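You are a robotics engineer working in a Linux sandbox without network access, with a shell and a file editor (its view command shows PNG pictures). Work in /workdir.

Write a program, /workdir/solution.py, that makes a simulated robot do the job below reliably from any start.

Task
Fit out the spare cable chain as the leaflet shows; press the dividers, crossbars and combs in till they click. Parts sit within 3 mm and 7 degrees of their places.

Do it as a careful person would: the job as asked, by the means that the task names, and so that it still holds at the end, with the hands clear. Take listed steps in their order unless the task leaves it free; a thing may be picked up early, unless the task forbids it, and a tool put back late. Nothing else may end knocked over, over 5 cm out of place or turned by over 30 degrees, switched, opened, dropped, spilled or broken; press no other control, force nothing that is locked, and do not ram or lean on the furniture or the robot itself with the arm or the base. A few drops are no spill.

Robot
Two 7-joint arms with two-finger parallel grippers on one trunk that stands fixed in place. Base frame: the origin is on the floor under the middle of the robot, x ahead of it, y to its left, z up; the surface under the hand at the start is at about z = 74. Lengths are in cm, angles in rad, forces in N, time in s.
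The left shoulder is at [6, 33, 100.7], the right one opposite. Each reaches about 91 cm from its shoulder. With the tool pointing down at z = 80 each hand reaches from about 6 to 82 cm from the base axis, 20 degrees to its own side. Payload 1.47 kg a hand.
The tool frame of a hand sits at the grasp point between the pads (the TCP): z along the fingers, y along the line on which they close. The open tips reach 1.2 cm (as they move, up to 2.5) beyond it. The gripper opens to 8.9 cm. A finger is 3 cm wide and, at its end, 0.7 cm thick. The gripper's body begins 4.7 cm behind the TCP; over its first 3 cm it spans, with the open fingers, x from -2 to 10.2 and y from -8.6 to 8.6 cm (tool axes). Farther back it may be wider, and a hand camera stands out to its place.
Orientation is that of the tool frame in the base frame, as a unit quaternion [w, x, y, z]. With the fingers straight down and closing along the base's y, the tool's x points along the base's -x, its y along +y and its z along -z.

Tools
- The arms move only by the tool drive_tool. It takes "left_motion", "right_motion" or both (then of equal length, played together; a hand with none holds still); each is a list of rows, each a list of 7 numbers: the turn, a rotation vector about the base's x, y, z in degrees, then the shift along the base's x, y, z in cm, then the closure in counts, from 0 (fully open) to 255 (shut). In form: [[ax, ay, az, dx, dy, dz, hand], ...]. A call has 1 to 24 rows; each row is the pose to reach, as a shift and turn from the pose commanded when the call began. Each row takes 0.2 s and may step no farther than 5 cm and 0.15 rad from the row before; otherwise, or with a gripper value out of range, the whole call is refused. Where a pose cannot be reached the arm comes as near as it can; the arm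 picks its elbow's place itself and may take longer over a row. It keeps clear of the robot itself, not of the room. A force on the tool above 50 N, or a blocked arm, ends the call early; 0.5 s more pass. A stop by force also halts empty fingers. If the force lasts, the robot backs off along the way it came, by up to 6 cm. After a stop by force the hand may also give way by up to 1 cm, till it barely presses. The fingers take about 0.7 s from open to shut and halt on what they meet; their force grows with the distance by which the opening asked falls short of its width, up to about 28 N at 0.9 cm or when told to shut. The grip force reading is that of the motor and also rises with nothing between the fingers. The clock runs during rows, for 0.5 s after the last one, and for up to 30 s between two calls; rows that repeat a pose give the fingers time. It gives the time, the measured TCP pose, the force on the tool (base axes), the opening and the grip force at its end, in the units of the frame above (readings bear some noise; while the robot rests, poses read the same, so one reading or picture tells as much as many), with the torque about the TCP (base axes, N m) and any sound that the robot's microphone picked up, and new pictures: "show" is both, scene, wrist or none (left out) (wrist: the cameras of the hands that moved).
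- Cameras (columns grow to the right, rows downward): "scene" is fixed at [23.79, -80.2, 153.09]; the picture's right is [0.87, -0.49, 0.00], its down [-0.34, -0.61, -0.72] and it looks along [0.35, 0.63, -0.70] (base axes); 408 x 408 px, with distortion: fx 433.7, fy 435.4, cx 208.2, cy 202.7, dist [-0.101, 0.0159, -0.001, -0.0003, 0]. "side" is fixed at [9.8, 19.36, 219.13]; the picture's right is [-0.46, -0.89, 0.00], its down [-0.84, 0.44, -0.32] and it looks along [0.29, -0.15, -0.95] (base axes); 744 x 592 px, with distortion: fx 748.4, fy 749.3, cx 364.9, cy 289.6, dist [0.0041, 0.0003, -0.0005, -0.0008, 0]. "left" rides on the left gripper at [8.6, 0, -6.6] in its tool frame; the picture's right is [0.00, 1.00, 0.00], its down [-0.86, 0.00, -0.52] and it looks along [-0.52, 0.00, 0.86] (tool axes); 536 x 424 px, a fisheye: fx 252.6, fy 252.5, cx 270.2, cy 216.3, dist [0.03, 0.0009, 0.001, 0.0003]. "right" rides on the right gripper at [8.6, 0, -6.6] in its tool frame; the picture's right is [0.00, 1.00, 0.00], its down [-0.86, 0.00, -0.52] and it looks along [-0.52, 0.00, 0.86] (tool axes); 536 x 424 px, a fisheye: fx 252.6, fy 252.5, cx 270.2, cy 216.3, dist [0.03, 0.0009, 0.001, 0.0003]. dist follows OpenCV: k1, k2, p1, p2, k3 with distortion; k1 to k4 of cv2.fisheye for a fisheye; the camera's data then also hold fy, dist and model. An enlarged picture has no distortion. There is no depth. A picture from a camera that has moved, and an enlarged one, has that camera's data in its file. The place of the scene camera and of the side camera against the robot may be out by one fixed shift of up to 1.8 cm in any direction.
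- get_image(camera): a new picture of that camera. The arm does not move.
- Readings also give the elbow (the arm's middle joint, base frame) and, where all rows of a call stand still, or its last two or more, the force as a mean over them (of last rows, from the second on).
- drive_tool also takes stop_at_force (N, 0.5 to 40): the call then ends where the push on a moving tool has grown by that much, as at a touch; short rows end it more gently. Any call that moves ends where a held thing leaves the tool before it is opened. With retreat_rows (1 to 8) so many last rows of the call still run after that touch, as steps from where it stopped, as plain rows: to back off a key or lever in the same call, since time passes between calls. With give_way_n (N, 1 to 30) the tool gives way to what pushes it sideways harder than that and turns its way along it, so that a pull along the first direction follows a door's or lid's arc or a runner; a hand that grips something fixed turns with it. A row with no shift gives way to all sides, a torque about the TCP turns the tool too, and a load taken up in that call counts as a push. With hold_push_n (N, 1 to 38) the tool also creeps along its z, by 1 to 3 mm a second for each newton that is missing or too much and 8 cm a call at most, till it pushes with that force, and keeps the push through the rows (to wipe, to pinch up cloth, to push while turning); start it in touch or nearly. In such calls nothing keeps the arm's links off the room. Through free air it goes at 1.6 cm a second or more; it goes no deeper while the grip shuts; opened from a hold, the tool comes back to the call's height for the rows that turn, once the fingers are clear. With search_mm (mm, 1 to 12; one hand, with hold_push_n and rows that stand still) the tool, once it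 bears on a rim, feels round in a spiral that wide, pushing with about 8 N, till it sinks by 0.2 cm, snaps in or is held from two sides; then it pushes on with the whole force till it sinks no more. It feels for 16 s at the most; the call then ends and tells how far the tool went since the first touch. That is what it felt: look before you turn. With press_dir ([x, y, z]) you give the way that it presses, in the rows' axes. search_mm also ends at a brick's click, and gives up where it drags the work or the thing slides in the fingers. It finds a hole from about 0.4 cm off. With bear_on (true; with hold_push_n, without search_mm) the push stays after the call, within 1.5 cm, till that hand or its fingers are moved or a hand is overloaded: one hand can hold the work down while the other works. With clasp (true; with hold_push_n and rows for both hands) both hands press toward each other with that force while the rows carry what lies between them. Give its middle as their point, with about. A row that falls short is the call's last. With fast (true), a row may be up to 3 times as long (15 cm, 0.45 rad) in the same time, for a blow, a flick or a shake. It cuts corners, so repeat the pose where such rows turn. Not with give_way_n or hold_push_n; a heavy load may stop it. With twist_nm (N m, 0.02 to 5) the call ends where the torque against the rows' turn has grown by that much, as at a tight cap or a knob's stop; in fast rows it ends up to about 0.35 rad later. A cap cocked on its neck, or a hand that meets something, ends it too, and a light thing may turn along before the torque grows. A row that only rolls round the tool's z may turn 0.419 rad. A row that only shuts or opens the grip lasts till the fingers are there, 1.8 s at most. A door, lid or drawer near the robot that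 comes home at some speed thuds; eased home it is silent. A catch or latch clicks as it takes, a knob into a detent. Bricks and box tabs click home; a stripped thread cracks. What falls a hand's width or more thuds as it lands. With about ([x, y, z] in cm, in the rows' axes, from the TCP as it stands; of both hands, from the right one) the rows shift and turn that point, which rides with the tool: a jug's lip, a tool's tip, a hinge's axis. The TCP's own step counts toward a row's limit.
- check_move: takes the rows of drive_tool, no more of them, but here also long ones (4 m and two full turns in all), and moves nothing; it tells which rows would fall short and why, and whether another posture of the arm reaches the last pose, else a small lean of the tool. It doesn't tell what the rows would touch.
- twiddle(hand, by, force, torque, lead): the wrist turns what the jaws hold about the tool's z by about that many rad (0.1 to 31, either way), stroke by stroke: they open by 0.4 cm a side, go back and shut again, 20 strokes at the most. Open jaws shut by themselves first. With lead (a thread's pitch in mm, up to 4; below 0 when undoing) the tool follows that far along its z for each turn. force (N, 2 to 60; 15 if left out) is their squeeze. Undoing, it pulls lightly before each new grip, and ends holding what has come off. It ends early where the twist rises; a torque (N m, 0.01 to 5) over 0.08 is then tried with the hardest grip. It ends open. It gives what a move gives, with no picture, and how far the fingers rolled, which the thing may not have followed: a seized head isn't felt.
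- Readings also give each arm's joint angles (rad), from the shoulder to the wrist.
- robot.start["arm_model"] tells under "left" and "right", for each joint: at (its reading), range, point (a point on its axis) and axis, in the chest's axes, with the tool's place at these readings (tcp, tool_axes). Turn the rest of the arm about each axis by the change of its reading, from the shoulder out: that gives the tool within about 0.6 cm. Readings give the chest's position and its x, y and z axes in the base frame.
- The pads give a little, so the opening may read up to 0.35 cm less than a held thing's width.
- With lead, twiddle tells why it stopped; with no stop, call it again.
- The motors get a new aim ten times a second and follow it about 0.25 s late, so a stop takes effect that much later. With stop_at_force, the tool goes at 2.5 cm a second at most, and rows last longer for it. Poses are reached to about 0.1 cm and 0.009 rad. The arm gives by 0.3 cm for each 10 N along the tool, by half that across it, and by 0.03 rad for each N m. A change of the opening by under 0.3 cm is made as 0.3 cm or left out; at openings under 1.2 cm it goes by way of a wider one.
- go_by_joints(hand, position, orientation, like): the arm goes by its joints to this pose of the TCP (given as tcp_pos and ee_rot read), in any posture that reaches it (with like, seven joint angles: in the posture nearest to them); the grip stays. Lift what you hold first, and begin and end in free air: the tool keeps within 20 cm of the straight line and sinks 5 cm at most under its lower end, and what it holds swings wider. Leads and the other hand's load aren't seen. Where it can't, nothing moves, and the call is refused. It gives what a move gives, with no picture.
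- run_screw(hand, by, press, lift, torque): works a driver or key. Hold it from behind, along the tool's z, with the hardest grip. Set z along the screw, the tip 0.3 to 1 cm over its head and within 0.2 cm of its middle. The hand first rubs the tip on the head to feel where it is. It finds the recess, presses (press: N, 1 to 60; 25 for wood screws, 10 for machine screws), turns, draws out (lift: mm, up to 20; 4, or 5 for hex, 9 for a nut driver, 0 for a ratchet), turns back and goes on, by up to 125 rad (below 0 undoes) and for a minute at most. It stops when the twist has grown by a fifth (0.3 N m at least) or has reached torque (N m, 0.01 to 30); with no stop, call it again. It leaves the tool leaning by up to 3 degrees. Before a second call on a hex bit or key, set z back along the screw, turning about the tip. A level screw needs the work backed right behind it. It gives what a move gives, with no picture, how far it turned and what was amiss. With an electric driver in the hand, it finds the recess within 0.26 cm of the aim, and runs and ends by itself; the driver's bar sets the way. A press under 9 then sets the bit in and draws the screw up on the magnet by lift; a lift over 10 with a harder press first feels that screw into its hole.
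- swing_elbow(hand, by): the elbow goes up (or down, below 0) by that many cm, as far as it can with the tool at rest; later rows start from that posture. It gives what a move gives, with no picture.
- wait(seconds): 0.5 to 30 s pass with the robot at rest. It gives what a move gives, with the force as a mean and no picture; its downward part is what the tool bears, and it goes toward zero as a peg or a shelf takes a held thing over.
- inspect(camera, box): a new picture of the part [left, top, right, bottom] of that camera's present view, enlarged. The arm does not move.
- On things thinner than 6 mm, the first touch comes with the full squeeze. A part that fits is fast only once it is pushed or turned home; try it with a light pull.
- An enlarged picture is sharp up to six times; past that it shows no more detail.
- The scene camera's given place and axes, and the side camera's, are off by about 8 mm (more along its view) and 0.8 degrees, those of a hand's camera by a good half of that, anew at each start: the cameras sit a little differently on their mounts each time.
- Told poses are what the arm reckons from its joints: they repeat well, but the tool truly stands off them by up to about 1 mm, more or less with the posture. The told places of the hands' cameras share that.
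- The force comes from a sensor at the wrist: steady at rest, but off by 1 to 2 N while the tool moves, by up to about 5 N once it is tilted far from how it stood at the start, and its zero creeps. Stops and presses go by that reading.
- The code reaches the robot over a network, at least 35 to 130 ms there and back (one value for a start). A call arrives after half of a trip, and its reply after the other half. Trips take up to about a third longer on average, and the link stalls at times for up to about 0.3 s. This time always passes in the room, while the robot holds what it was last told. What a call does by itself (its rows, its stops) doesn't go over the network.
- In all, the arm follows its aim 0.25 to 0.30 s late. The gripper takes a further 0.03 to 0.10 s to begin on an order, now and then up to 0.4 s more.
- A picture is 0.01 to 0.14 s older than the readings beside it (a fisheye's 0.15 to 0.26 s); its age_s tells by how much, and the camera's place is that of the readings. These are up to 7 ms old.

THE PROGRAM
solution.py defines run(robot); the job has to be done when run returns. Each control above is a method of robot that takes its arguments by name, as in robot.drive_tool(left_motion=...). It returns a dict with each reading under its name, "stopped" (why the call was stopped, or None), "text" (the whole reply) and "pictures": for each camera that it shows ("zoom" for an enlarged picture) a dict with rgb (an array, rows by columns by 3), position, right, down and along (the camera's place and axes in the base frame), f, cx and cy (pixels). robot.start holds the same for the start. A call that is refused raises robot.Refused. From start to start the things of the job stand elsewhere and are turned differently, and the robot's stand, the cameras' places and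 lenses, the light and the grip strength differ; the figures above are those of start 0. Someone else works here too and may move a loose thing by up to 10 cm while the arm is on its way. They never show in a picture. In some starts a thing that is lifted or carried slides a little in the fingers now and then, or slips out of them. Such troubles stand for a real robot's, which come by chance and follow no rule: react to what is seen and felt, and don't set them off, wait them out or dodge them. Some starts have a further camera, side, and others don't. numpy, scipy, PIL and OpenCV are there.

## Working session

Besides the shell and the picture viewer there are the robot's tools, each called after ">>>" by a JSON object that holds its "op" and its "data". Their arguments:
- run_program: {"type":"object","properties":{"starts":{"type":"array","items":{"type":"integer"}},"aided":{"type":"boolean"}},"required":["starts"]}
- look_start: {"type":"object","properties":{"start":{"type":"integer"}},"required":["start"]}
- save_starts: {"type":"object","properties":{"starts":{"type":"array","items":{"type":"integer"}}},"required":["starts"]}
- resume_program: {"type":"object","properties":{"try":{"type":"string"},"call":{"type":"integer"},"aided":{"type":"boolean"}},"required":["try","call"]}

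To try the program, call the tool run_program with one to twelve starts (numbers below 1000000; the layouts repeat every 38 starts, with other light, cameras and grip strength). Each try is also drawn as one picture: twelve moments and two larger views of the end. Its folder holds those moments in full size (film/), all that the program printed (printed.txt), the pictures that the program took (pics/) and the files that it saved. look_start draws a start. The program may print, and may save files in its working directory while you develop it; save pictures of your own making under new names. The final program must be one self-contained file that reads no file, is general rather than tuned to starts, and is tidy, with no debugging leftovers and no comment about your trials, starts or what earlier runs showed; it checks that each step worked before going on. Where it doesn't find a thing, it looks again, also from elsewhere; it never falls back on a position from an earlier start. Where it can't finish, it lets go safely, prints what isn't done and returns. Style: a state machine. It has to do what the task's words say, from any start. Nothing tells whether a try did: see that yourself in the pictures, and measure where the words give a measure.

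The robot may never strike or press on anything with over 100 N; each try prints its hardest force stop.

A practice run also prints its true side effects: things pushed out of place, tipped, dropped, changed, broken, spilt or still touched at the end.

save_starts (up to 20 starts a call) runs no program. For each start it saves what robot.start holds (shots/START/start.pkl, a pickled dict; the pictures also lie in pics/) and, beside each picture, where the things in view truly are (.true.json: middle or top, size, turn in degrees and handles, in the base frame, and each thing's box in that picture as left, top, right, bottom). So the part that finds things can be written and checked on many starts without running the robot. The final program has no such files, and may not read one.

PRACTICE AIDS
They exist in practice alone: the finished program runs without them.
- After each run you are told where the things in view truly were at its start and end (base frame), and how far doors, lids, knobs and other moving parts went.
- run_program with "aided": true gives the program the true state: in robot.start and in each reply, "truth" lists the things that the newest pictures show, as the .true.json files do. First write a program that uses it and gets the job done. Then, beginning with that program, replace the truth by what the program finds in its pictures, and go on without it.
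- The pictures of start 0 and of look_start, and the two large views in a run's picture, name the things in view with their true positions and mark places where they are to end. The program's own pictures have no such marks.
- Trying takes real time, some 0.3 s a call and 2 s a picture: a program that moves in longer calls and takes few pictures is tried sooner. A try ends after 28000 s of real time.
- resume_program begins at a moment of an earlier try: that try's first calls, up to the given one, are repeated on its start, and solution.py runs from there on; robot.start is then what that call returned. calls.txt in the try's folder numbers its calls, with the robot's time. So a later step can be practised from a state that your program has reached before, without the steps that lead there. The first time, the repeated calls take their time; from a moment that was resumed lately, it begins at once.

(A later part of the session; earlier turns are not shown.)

View /workdir/v/a.png

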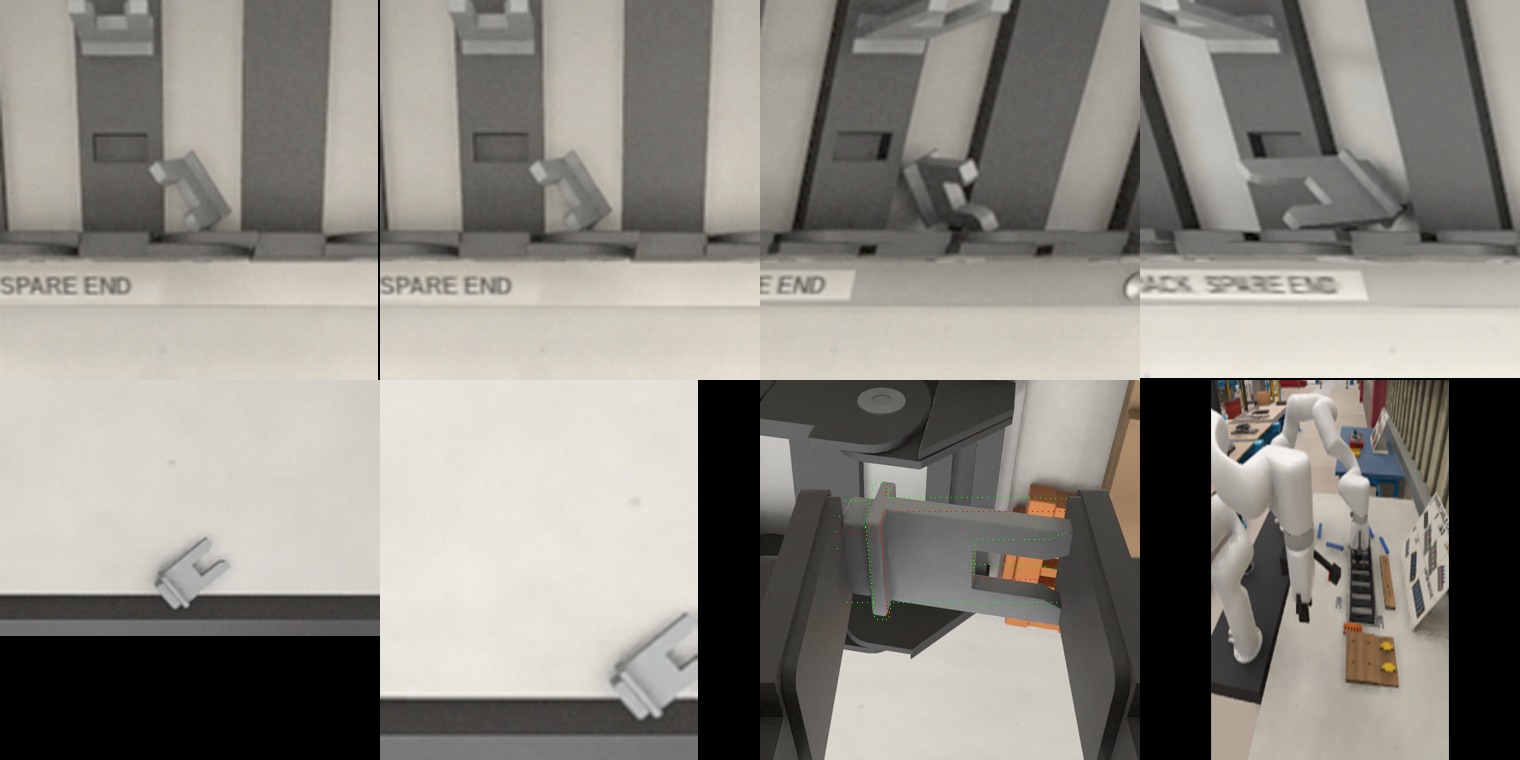

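```bash
cd /workdir && wc -l src/*.py && cat src/a_base.py src/b_shape.py src/c_models.py
```

```text
    97 src/a_base.py
   151 src/b_shape.py
   132 src/c_models.py
   355 src/d_view.py
   370 src/e_world.py
   262 src/f_arm.py
   509 src/g_plan.py
   486 src/h_job.py
  2362 total
"""Fit out the spare cable chain: four dividers, two shelves, five crossbars, two combs.

The hand cameras are calibrated on their own fingers and survey the table. Parts are located by
fitting their edges to the pictures, grasps are planned against a height map, and a part that
does not lie as it has to go in is passed from one hand to the other. A state machine (Job)
leads each part through look, pick, pass, set, press and check.
"""
import itertools
from functools import cached_property, lru_cache

import cv2
import numpy as np
from scipy import ndimage
from scipy.spatial import ConvexHull
from scipy.spatial.transform import Rotation

# ---------------------------------------------------------------------------
# Poses are 4 x 4 matrices (or stacks of them) in the base frame; lengths are in cm.
# ---------------------------------------------------------------------------
HANDS = ("left", "right")
X, Y, Z = np.eye(3)
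RANDOM = np.random.default_rng(0)


def unit(v):
    v = np.asarray(v, float)
    return v / np.maximum(np.linalg.norm(v, axis=-1, keepdims=True), 1e-12)


def pose(rot=np.eye(3), pos=np.zeros(3)):
    rot, pos = np.asarray(rot), np.asarray(pos)
    T = np.zeros(np.broadcast_shapes(rot.shape[:-2], pos.shape[:-1]) + (4, 4))
    T[..., :3, :3], T[..., :3, 3], T[..., 3, 3] = rot, pos, 1
    return T


def shift(*pos):
    return pose(pos=np.hstack(pos))


def twist(v):
    """The pose of a rotation vector v[:3] (rad) and a shift v[3:]."""
    v = np.array(v, float)
    return pose(Rotation.from_rotvec(v[..., :3]).as_matrix(), v[..., 3:])


def untwist(T):
    return np.concatenate([Rotation.from_matrix(T[..., :3, :3]).as_rotvec(), T[..., :3, 3]], -1)


def turn(axis, degrees):
    return pose(Rotation.from_rotvec(np.radians(degrees)[..., None] * unit(axis)).as_matrix())


def inverse(T):
    R = np.swapaxes(T[..., :3, :3], -1, -2)
    return pose(R, -(R @ T[..., :3, 3:])[..., 0])


def apply(T, points):
    moved = np.asarray(points, float) @ np.swapaxes(T[..., :3, :3], -1, -2)
    return moved + (T[:3, 3] if T.ndim == 2 else T[:, None, :3, 3])


def frame(z, y, pos=np.zeros(3)):
    """The pose whose z axis is z and whose y axis is as near y as can be."""
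    z = unit(z)
    x = unit(np.cross(y, z))
    return pose(np.stack(np.broadcast_arrays(x, np.cross(z, x), z), -1), pos)


def gap(A, B):
    """Distance (cm) and angle (degrees) between two poses."""
    v = untwist(inverse(A) @ B)
    return np.linalg.norm(v[..., 3:], axis=-1), np.degrees(np.linalg.norm(v[..., :3], axis=-1))


def blend(A, B, share):
    """The pose (or poses) that share of the way from A to B."""
    share = np.asarray(share, float)[..., None]
    v = Rotation.from_matrix(B[:3, :3] @ A[:3, :3].T).as_rotvec()
    return pose(Rotation.from_rotvec(v * share).as_matrix() @ A[:3, :3], A[:3, 3] + share * (B - A)[:3, 3])


def angle(a, b):
    return np.degrees(np.arccos(np.clip((unit(a) * unit(b)).sum(-1), -1, 1)))


def scatter(T, spread, count):
    """T itself and random poses round it; spread holds six deviations in T's own frame."""
    steps = RANDOM.normal(size=(count, 6)) * spread
    steps[0] = 0
    return T @ twist(steps)


DOWN = turn(Y, 180)
HALF_TURN = turn(Z, 180)


# ---------------------------------------------------------------------------
# Shapes: unions of convex solids
# ---------------------------------------------------------------------------
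def box(xs, ys, zs):
    """Corners of a box; a single number stands for a width about zero."""
    spans = [s if np.ndim(s) else (-s / 2, s / 2) for s in (xs, ys, zs)]
    return np.array(list(itertools.product(*spans)), float)


def prism(outline, axis, span):
    return np.array([np.insert(p, axis, s) for p in np.array(outline, float) for s in span])


def faces_of(corners):
    planes = ConvexHull(corners).equations
    return planes[np.unique(np.round(planes, 5) + 0.0, axis=0, return_index=True)[1]]


def sphere_points(count):
    k = np.arange(count) + 0.5
    z, turned = 1 - 2 * k / count, np.pi * (1 + 5 ** 0.5) * k
    return np.c_[np.sqrt(1 - z * z) * np.cos(turned), np.sqrt(1 - z * z) * np.sin(turned), z]


SIGHTS = sphere_points(200)


class Shape:
    """A rigid body. spacing: the distance of the sample points on its edges; rounding: their radius;
    alike: the turns that leave it as it was."""

    def __init__(self, solids, spacing=0.15, rounding=0.0, faces=None, alike=(np.eye(4), HALF_TURN)):
        self.solids, self.spacing, self.rounding, self.alike = solids, spacing, rounding, np.array(alike)
        self.faces = faces or [faces_of(s) for s in solids]
        self.planes = np.vstack(self.faces)
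        self.first = np.cumsum([0] + [len(f) for f in self.faces[:-1]])
        self.corners = np.vstack(solids)
        self.radius = np.linalg.norm(self.corners, axis=1).max()

    @staticmethod
    def joined(members, spacing=0.15):
        """One shape of several (shape, pose) pairs."""
        return Shape([apply(T, s) for shape, T in members for s in shape.solids], spacing,
                     faces=[f @ inverse(T) for shape, T in members for f in shape.faces])

    @cached_property
    def middle(self):
        """The centre of mass, roughly."""
        return np.average([s.mean(0) for s in self.solids], 0, [ConvexHull(s).volume for s in self.solids])

    def distance(self, points):
        """A lower bound of the signed distance to the body."""
        d = self.planes[:, :3] @ np.asarray(points).T + self.planes[:, 3:]
        return np.maximum.reduceat(d, self.first).min(0)

    def hides(self, eye, points, slack=0.03):
        """Which points the body hides from the eye (all in the body's frame)."""
        line = points - eye
        length = np.linalg.norm(line, axis=1)
        start = (self.planes[:, :3] @ eye + self.planes[:, 3] + 0.005)[:, None].astype(np.float32)
        rate = (self.planes[:, :3] @ (line / length[:, None]).T).astype(np.float32)
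        rate[np.abs(rate) < 1e-9] = 1e-9
        cross = -start / rate
        enter = np.maximum.reduceat(np.where(rate < 0, cross, 0), self.first)
        leave = np.minimum.reduceat(np.where(rate > 0, cross, np.inf), self.first)
        return ((enter < leave) & (enter < length - slack)).any(0)

    @cached_property
    def edges(self):
        """Rows of point, tangent and the two faces' normals along the body's outer edges."""
        rows = []
        for corners, faces in zip(self.solids, self.faces):
            on = np.abs(corners @ faces[:, :3].T + faces[:, 3]) < 1e-5
            for i, j in np.argwhere(np.triu(on.T.astype(int) @ on, 1) >= 2):
                ends = corners[on[:, i] & on[:, j]]
                line = ends[-1] - ends[0]
                count = max(1, round(np.linalg.norm(line) / self.spacing))
                rows += [(ends[0] + line * (k + 0.5) / count, unit(line), faces[i, :3], faces[j, :3])
                         for k in range(count)]
        rows = np.array(rows)
        outer = [self.distance(rows[:, 0] + 0.004 * (u * rows[:, 2] + v * rows[:, 3])) > -1e-4
                 for u, v in ((1, 1), (1, -0.5), (-0.5, 1))]
        return rows[np.all(outer, axis=0)]

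    @lru_cache(maxsize=64)
    def skin(self, spacing):
        """Points on the body's surface, no farther apart than about spacing."""
        points = [self.corners]
        for corners, faces in zip(self.solids, self.faces):
            for face in faces:
                rim = corners[np.abs(corners @ face[:3] + face[3]) < 1e-5]
                local = frame(face[:3], rim[1] - rim[0], rim[0])
                flat = apply(inverse(local), rim)
                axes = [np.linspace(a, b, int(np.ceil((b - a) / spacing - 1e-6)) + 1)
                        for a, b in zip(flat.min(0)[:2], flat.max(0)[:2])]
                grid = apply(local, np.stack(np.meshgrid(*axes, [0.0]), -1).reshape(-1, 3))
                points.append(grid[(grid @ faces[:, :3].T + faces[:, 3]).max(1) < 1e-4])
        points = np.vstack(points)
        points = points[np.unique(np.round(points * 2 / spacing), axis=0, return_index=True)[1]]
        return points[self.distance(points) > -1e-3]

    def seen_edges(self, eye, choose=None):
        """Points, tangents and outward directions of the edges that the eye sees, and which of
        them are outlines. choose picks among the points before the hidden ones are sorted out."""
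        point, tangent, side_a, side_b = self.edges.transpose(1, 0, 2)
        sight = unit(eye - point)
        a, b = (sight * side_a).sum(1) > 0, (sight * side_b).sum(1) > 0
        sharp = (side_a * side_b).sum(1) < 0.85
        seen = np.flatnonzero(((a != b) | (a & sharp)) & (np.abs((sight * tangent).sum(1)) < 0.96))
        if choose:
            seen = seen[choose(point[seen])]
        seen = seen[~self.hides(eye, point[seen])]
        outline = (a != b)[seen]
        middle = unit(side_a[seen] + side_b[seen])
        across = unit(np.cross(tangent[seen], sight[seen]))
        across *= np.sign((across * middle).sum(1, keepdims=True) + 1e-9)
        inset = self.rounding * sharp[seen, None] * (np.where(outline[:, None], across, middle) - 2 ** 0.5 * middle)
        return point[seen] + inset, tangent[seen], across, outline

    @cached_property
    def aspects(self):
        """For each of the SIGHTS a few seen edge points with their tangents, and points on the seen faces."""
        skin = self.skin(self.radius / 12)
        edges, faces = [], []
        for sight in SIGHTS:
            points, tangents, _, outline = self.seen_edges((28 + self.radius) * sight, lambda p: evenly(len(p), 240))
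            weight = np.cumsum(np.where(outline, 1, 0.4) * np.linalg.norm(np.cross(tangents, sight), axis=1))
            chosen = np.searchsorted(weight, (np.arange(56) + 0.5) / 56 * weight[-1])
            edges.append(np.stack([points[chosen], tangents[chosen]], 1))
            faces.append(skin[np.random.default_rng(len(faces)).choice(len(skin), 24)] * 0.92)
        return np.array(edges, np.float32), np.array(faces, np.float32)


def evenly(count, limit):
    return np.linspace(0, count - 1, min(count, limit)).astype(int)


def paint(canvas, corners, slopes):
    """Raise the canvas, inside the hull of the corners (pixels), to the least of the affine slopes."""
    low = np.maximum(np.floor(corners.min(0)).astype(int), 0)
    high = np.minimum(np.ceil(corners.max(0)).astype(int) + 1, canvas.shape[::-1])
    if (high <= low).any() or not len(slopes):
        return
    mask = np.zeros((high - low)[::-1], np.uint8)
    cv2.fillConvexPoly(mask, cv2.convexHull(np.round((corners - low) * 16).astype(np.int32)), 1, shift=4)
    u, v = (np.arange(a, b, dtype=np.float32) for a, b in zip(low, high))
    a, b, c = slopes.astype(np.float32).T[:, :, None, None]
    part = canvas[low[1]:high[1], low[0]:high[0]]
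    np.maximum(part, (a * u + (b * v[:, None] + c)).min(0), out=part, where=mask > 0)


# ---------------------------------------------------------------------------
# The things of the job, and the gripper
# ---------------------------------------------------------------------------
PITCH = 6.2         # of the chain's links, which follow one another along its y axis
FLOOR = 1.2         # top of the links' floor bars over the table
COMB_Y = 18.75      # of the slots in the end brackets
DIVIDER_X = 1.8     # of the slots in the floor bars


def divider_solids():
    prongs = [prism([(s * 0.54, 0.4), (s * 1.3, 0.4), (s * 1.3, 2.2), (s * 0.76, 2.2), (s * 0.54, 1.8)],
                    1, (-0.2, 0.2)) for s in (-1, 1)]
    return [box(2.0, 0.88, (-2.2, -1.6)), box(2.6, 1.2, (-1.6, -1.3)), box(2.6, 0.4, (-1.3, 0.4)), *prongs]


def comb_solids():
    solids = [box(0.88, 6.0, (-1.9, -1.3)), box(1.2, 8.8, (-1.3, -0.1))]
    for y in 1.3 * np.arange(-3, 4):
        solids += [box(1.2, (y - 0.3, y + 0.3), (-0.1, 1.5)), box(1.2, (y - 0.5, y + 0.5), (1.5, 1.9))]
    return solids


def crossbar_solids():
    return [box(2.2, 11.6, (0.0, 0.7))] + [box(1.8, (s * 4.4, s * 4.9), (-0.7, 0.0)) for s in (-1, 1)]


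def shelf_solids():
    return [box(2.4, 3.0, 0.4)] + [box(1.0, (s * 1.5, s * 2.6), 0.4) for s in (-1, 1)]


def slab(xs, ys, zs, columns=(), rows=()):
    """A slab with a hole wherever one of the columns (from x, to x) crosses one of the rows."""
    x, y = [xs[0], *np.ravel(columns), xs[1]], [ys[0], *np.ravel(rows), ys[1]]
    return ([box(xs, y[k:k + 2], zs) for k in range(0, len(y), 2)]
            + [box(x[k:k + 2], row, zs) for row in rows for k in range(0, len(x), 2)])


def spans(middles, length):
    return [(m - length / 2, m + length / 2) for m in middles]


def chain_floor():
    solids = [box(14.8, 42, (0, 0.4))]
    for y in (-COMB_Y, *PITCH * np.arange(-2, 3), COMB_Y):
        slots = {PITCH: (spans((-DIVIDER_X, DIVIDER_X), 1.0), spans([y], 2.1)),
                 COMB_Y: (spans([0], 6.12), spans([y], 1.0))}.get(abs(y), ())
        solids += slab((-5, 5), (y - 1.6, y + 1.6), (0.41, FLOOR), *slots)
    return solids


def chain_walls():
    solids = []
    for side in (-1, 1):
        x = (side * 5.0, side * 5.8)
        for y in PITCH * np.arange(-2, 3):
            solids.append(box(x, (y - 1.18, y + 1.18), (0.4, 5.1)))
        for y in PITCH * np.arange(-1.5, 2):
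            solids.append(box(x, (y - 1.92, y + 1.92), (0.4, 5.8)))
        for s in (-1, 1):
            outline = [(13.58, 0.4), (20.35, 0.4), (20.35, 2.5), (17.45, 5.8), (13.58, 5.8)]
            solids.append(prism([(s * y, z) for y, z in outline], 0, x))
    return solids


def divider_holder_solids():
    ribs = [box((s * 2.8, s * 3.85), (3.5, 10.1), (0.87, 1.9)) for s in (-1, 1)]
    pockets = slab((-7.5, 7.5), (-10.5, 2.2), (0.87, 1.6), spans((-3.3, 3.3), 2.2), spans((-7.5, -1.0), 1.05))
    return [box(15, 21, (0, 0.87)), *pockets, *ribs]


def rounded(half, front, back, radius, both):
    """Outline (x, z) of a plate with round corners at its front, or at both ends."""
    t = np.linspace(0, np.pi / 2, 5)
    side = list(zip(half - radius * (1 - np.sin(t)), front - radius * (1 - np.cos(t))))
    side += [(x, front + back - z) for x, z in side[::-1]] if both else [(half, back)]
    return side + [(-x, z) for x, z in side[::-1]]


DIVIDER = Shape(divider_solids(), 0.1, 0.05)
COMB = Shape(comb_solids(), 0.15, 0.05)
CROSSBAR = Shape(crossbar_solids(), 0.15, 0.06)
SHELF = Shape(shelf_solids(), 0.1, 0.04, alike=(np.eye(4), HALF_TURN, turn(X, 180), turn(Y, 180)))
CHAIN_FLOOR = Shape(chain_floor(), 0.2, 0.03)
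CHAIN_WALLS = Shape(chain_walls())
DIVIDER_HOLDER = Shape(divider_holder_solids(), 0.3, 0.03)
COMB_HOLDER = Shape([box(27, 5, (0, 1.0)),
                     *slab((-13.5, 13.5), (-2.5, 2.5), (1.0, 1.7), spans((-7, 7), 6.2), spans([0], 1.05))], 0.3, 0.03)
FINGER_TIP = Shape([prism(rounded(1.47, -0.12, -3.86, 0.29, True), 1, (0, 0.2)),
                    prism(rounded(1.59, 0, -3.99, 0.38, False), 1, (0.2, 0.7))])
LEAFLET = Shape([box(19.3, 42, (0, 0.4)),
                 prism([(-9.65, 0.4), (9.25, 26.5), (9.65, 26.2), (-9.1, 0.4)], 1, (-21, 21))], 0.5)

OPEN = 8.89         # the gripper's widest opening
PER_COUNT = 0.035   # and how much it closes for each count
MOUNT = frame([-0.517, 0, 0.856], [-0.856, 0, -0.517], [8.6, 0, -6.6])      # of a hand's camera, as built
PALM = Shape([box(4.6, 10.4, (-8, -4.6)), prism([(-2.3, -5), (2.3, -5), (3.7, -15), (-3.7, -15)], 1, (-5.2, 5.2)),
              box((-5.6, 0), 3.4, (-12, -8.3)),
              np.vstack([apply(MOUNT, box(3.2, 3.2, (-3.0, 0.1))), box((2, 4), 3.2, (-15, -11))]),
              prism(5 * np.c_[np.cos(np.arange(8) * np.pi / 4), np.sin(np.arange(8) * np.pi / 4)], 2, (-30, -15))])


def tip_of(opening):
    """How far the finger tips reach beyond the TCP."""
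    return np.sqrt(30.25 - (opening / 2 - 0.9) ** 2) - 2.984


@lru_cache(maxsize=32)
def finger_tips(opening):
    side = shift(0, opening / 2, tip_of(opening))
    lean = turn(Y, -0.14)
    return Shape.joined([(FINGER_TIP, lean @ side), (FINGER_TIP, lean @ HALF_TURN @ side)], 0.08)


@lru_cache(maxsize=64)
def fingers(opening):
    """Both fingers with their links."""
    y, z = opening / 2, tip_of(opening)
    knee = np.array([5.35, -3.9]) + opening * np.array([0.365, -0.3])
    links = [(y + 0.5, z - 3.9), (y + 1.7, z - 3.9), knee + [0, 0.5], knee - [0, 0.9], (5.2, -10), (1.4, -7.5)]
    side = [box(3.18, (y, y + 0.7), (z - 4, z - 0.38)),
            prism(rounded(1.59, z, z - 0.5, 0.38, False), 1, (y, y + 0.7)),
            box(1.58, (y + 0.7, y + 1.39), (z - 4, z - 1.14)),
            box(2.9, (y + 0.5, y + 1.7), (z - 5.1, z - 3.9)),
            prism([(y + 0.5, z - 4.5), (y + 1.7, z - 4.5), (2.6, -7.5), (1.4, -7.5)], 0, (-1.8, 1.8)),
            prism(links, 0, (-0.8, 0.8))]
    return Shape(side + [apply(HALF_TURN, solid) for solid in side])


def gripper(T, opening):
    return [(fingers(round(opening, 1)), T), (PALM, T)]
```

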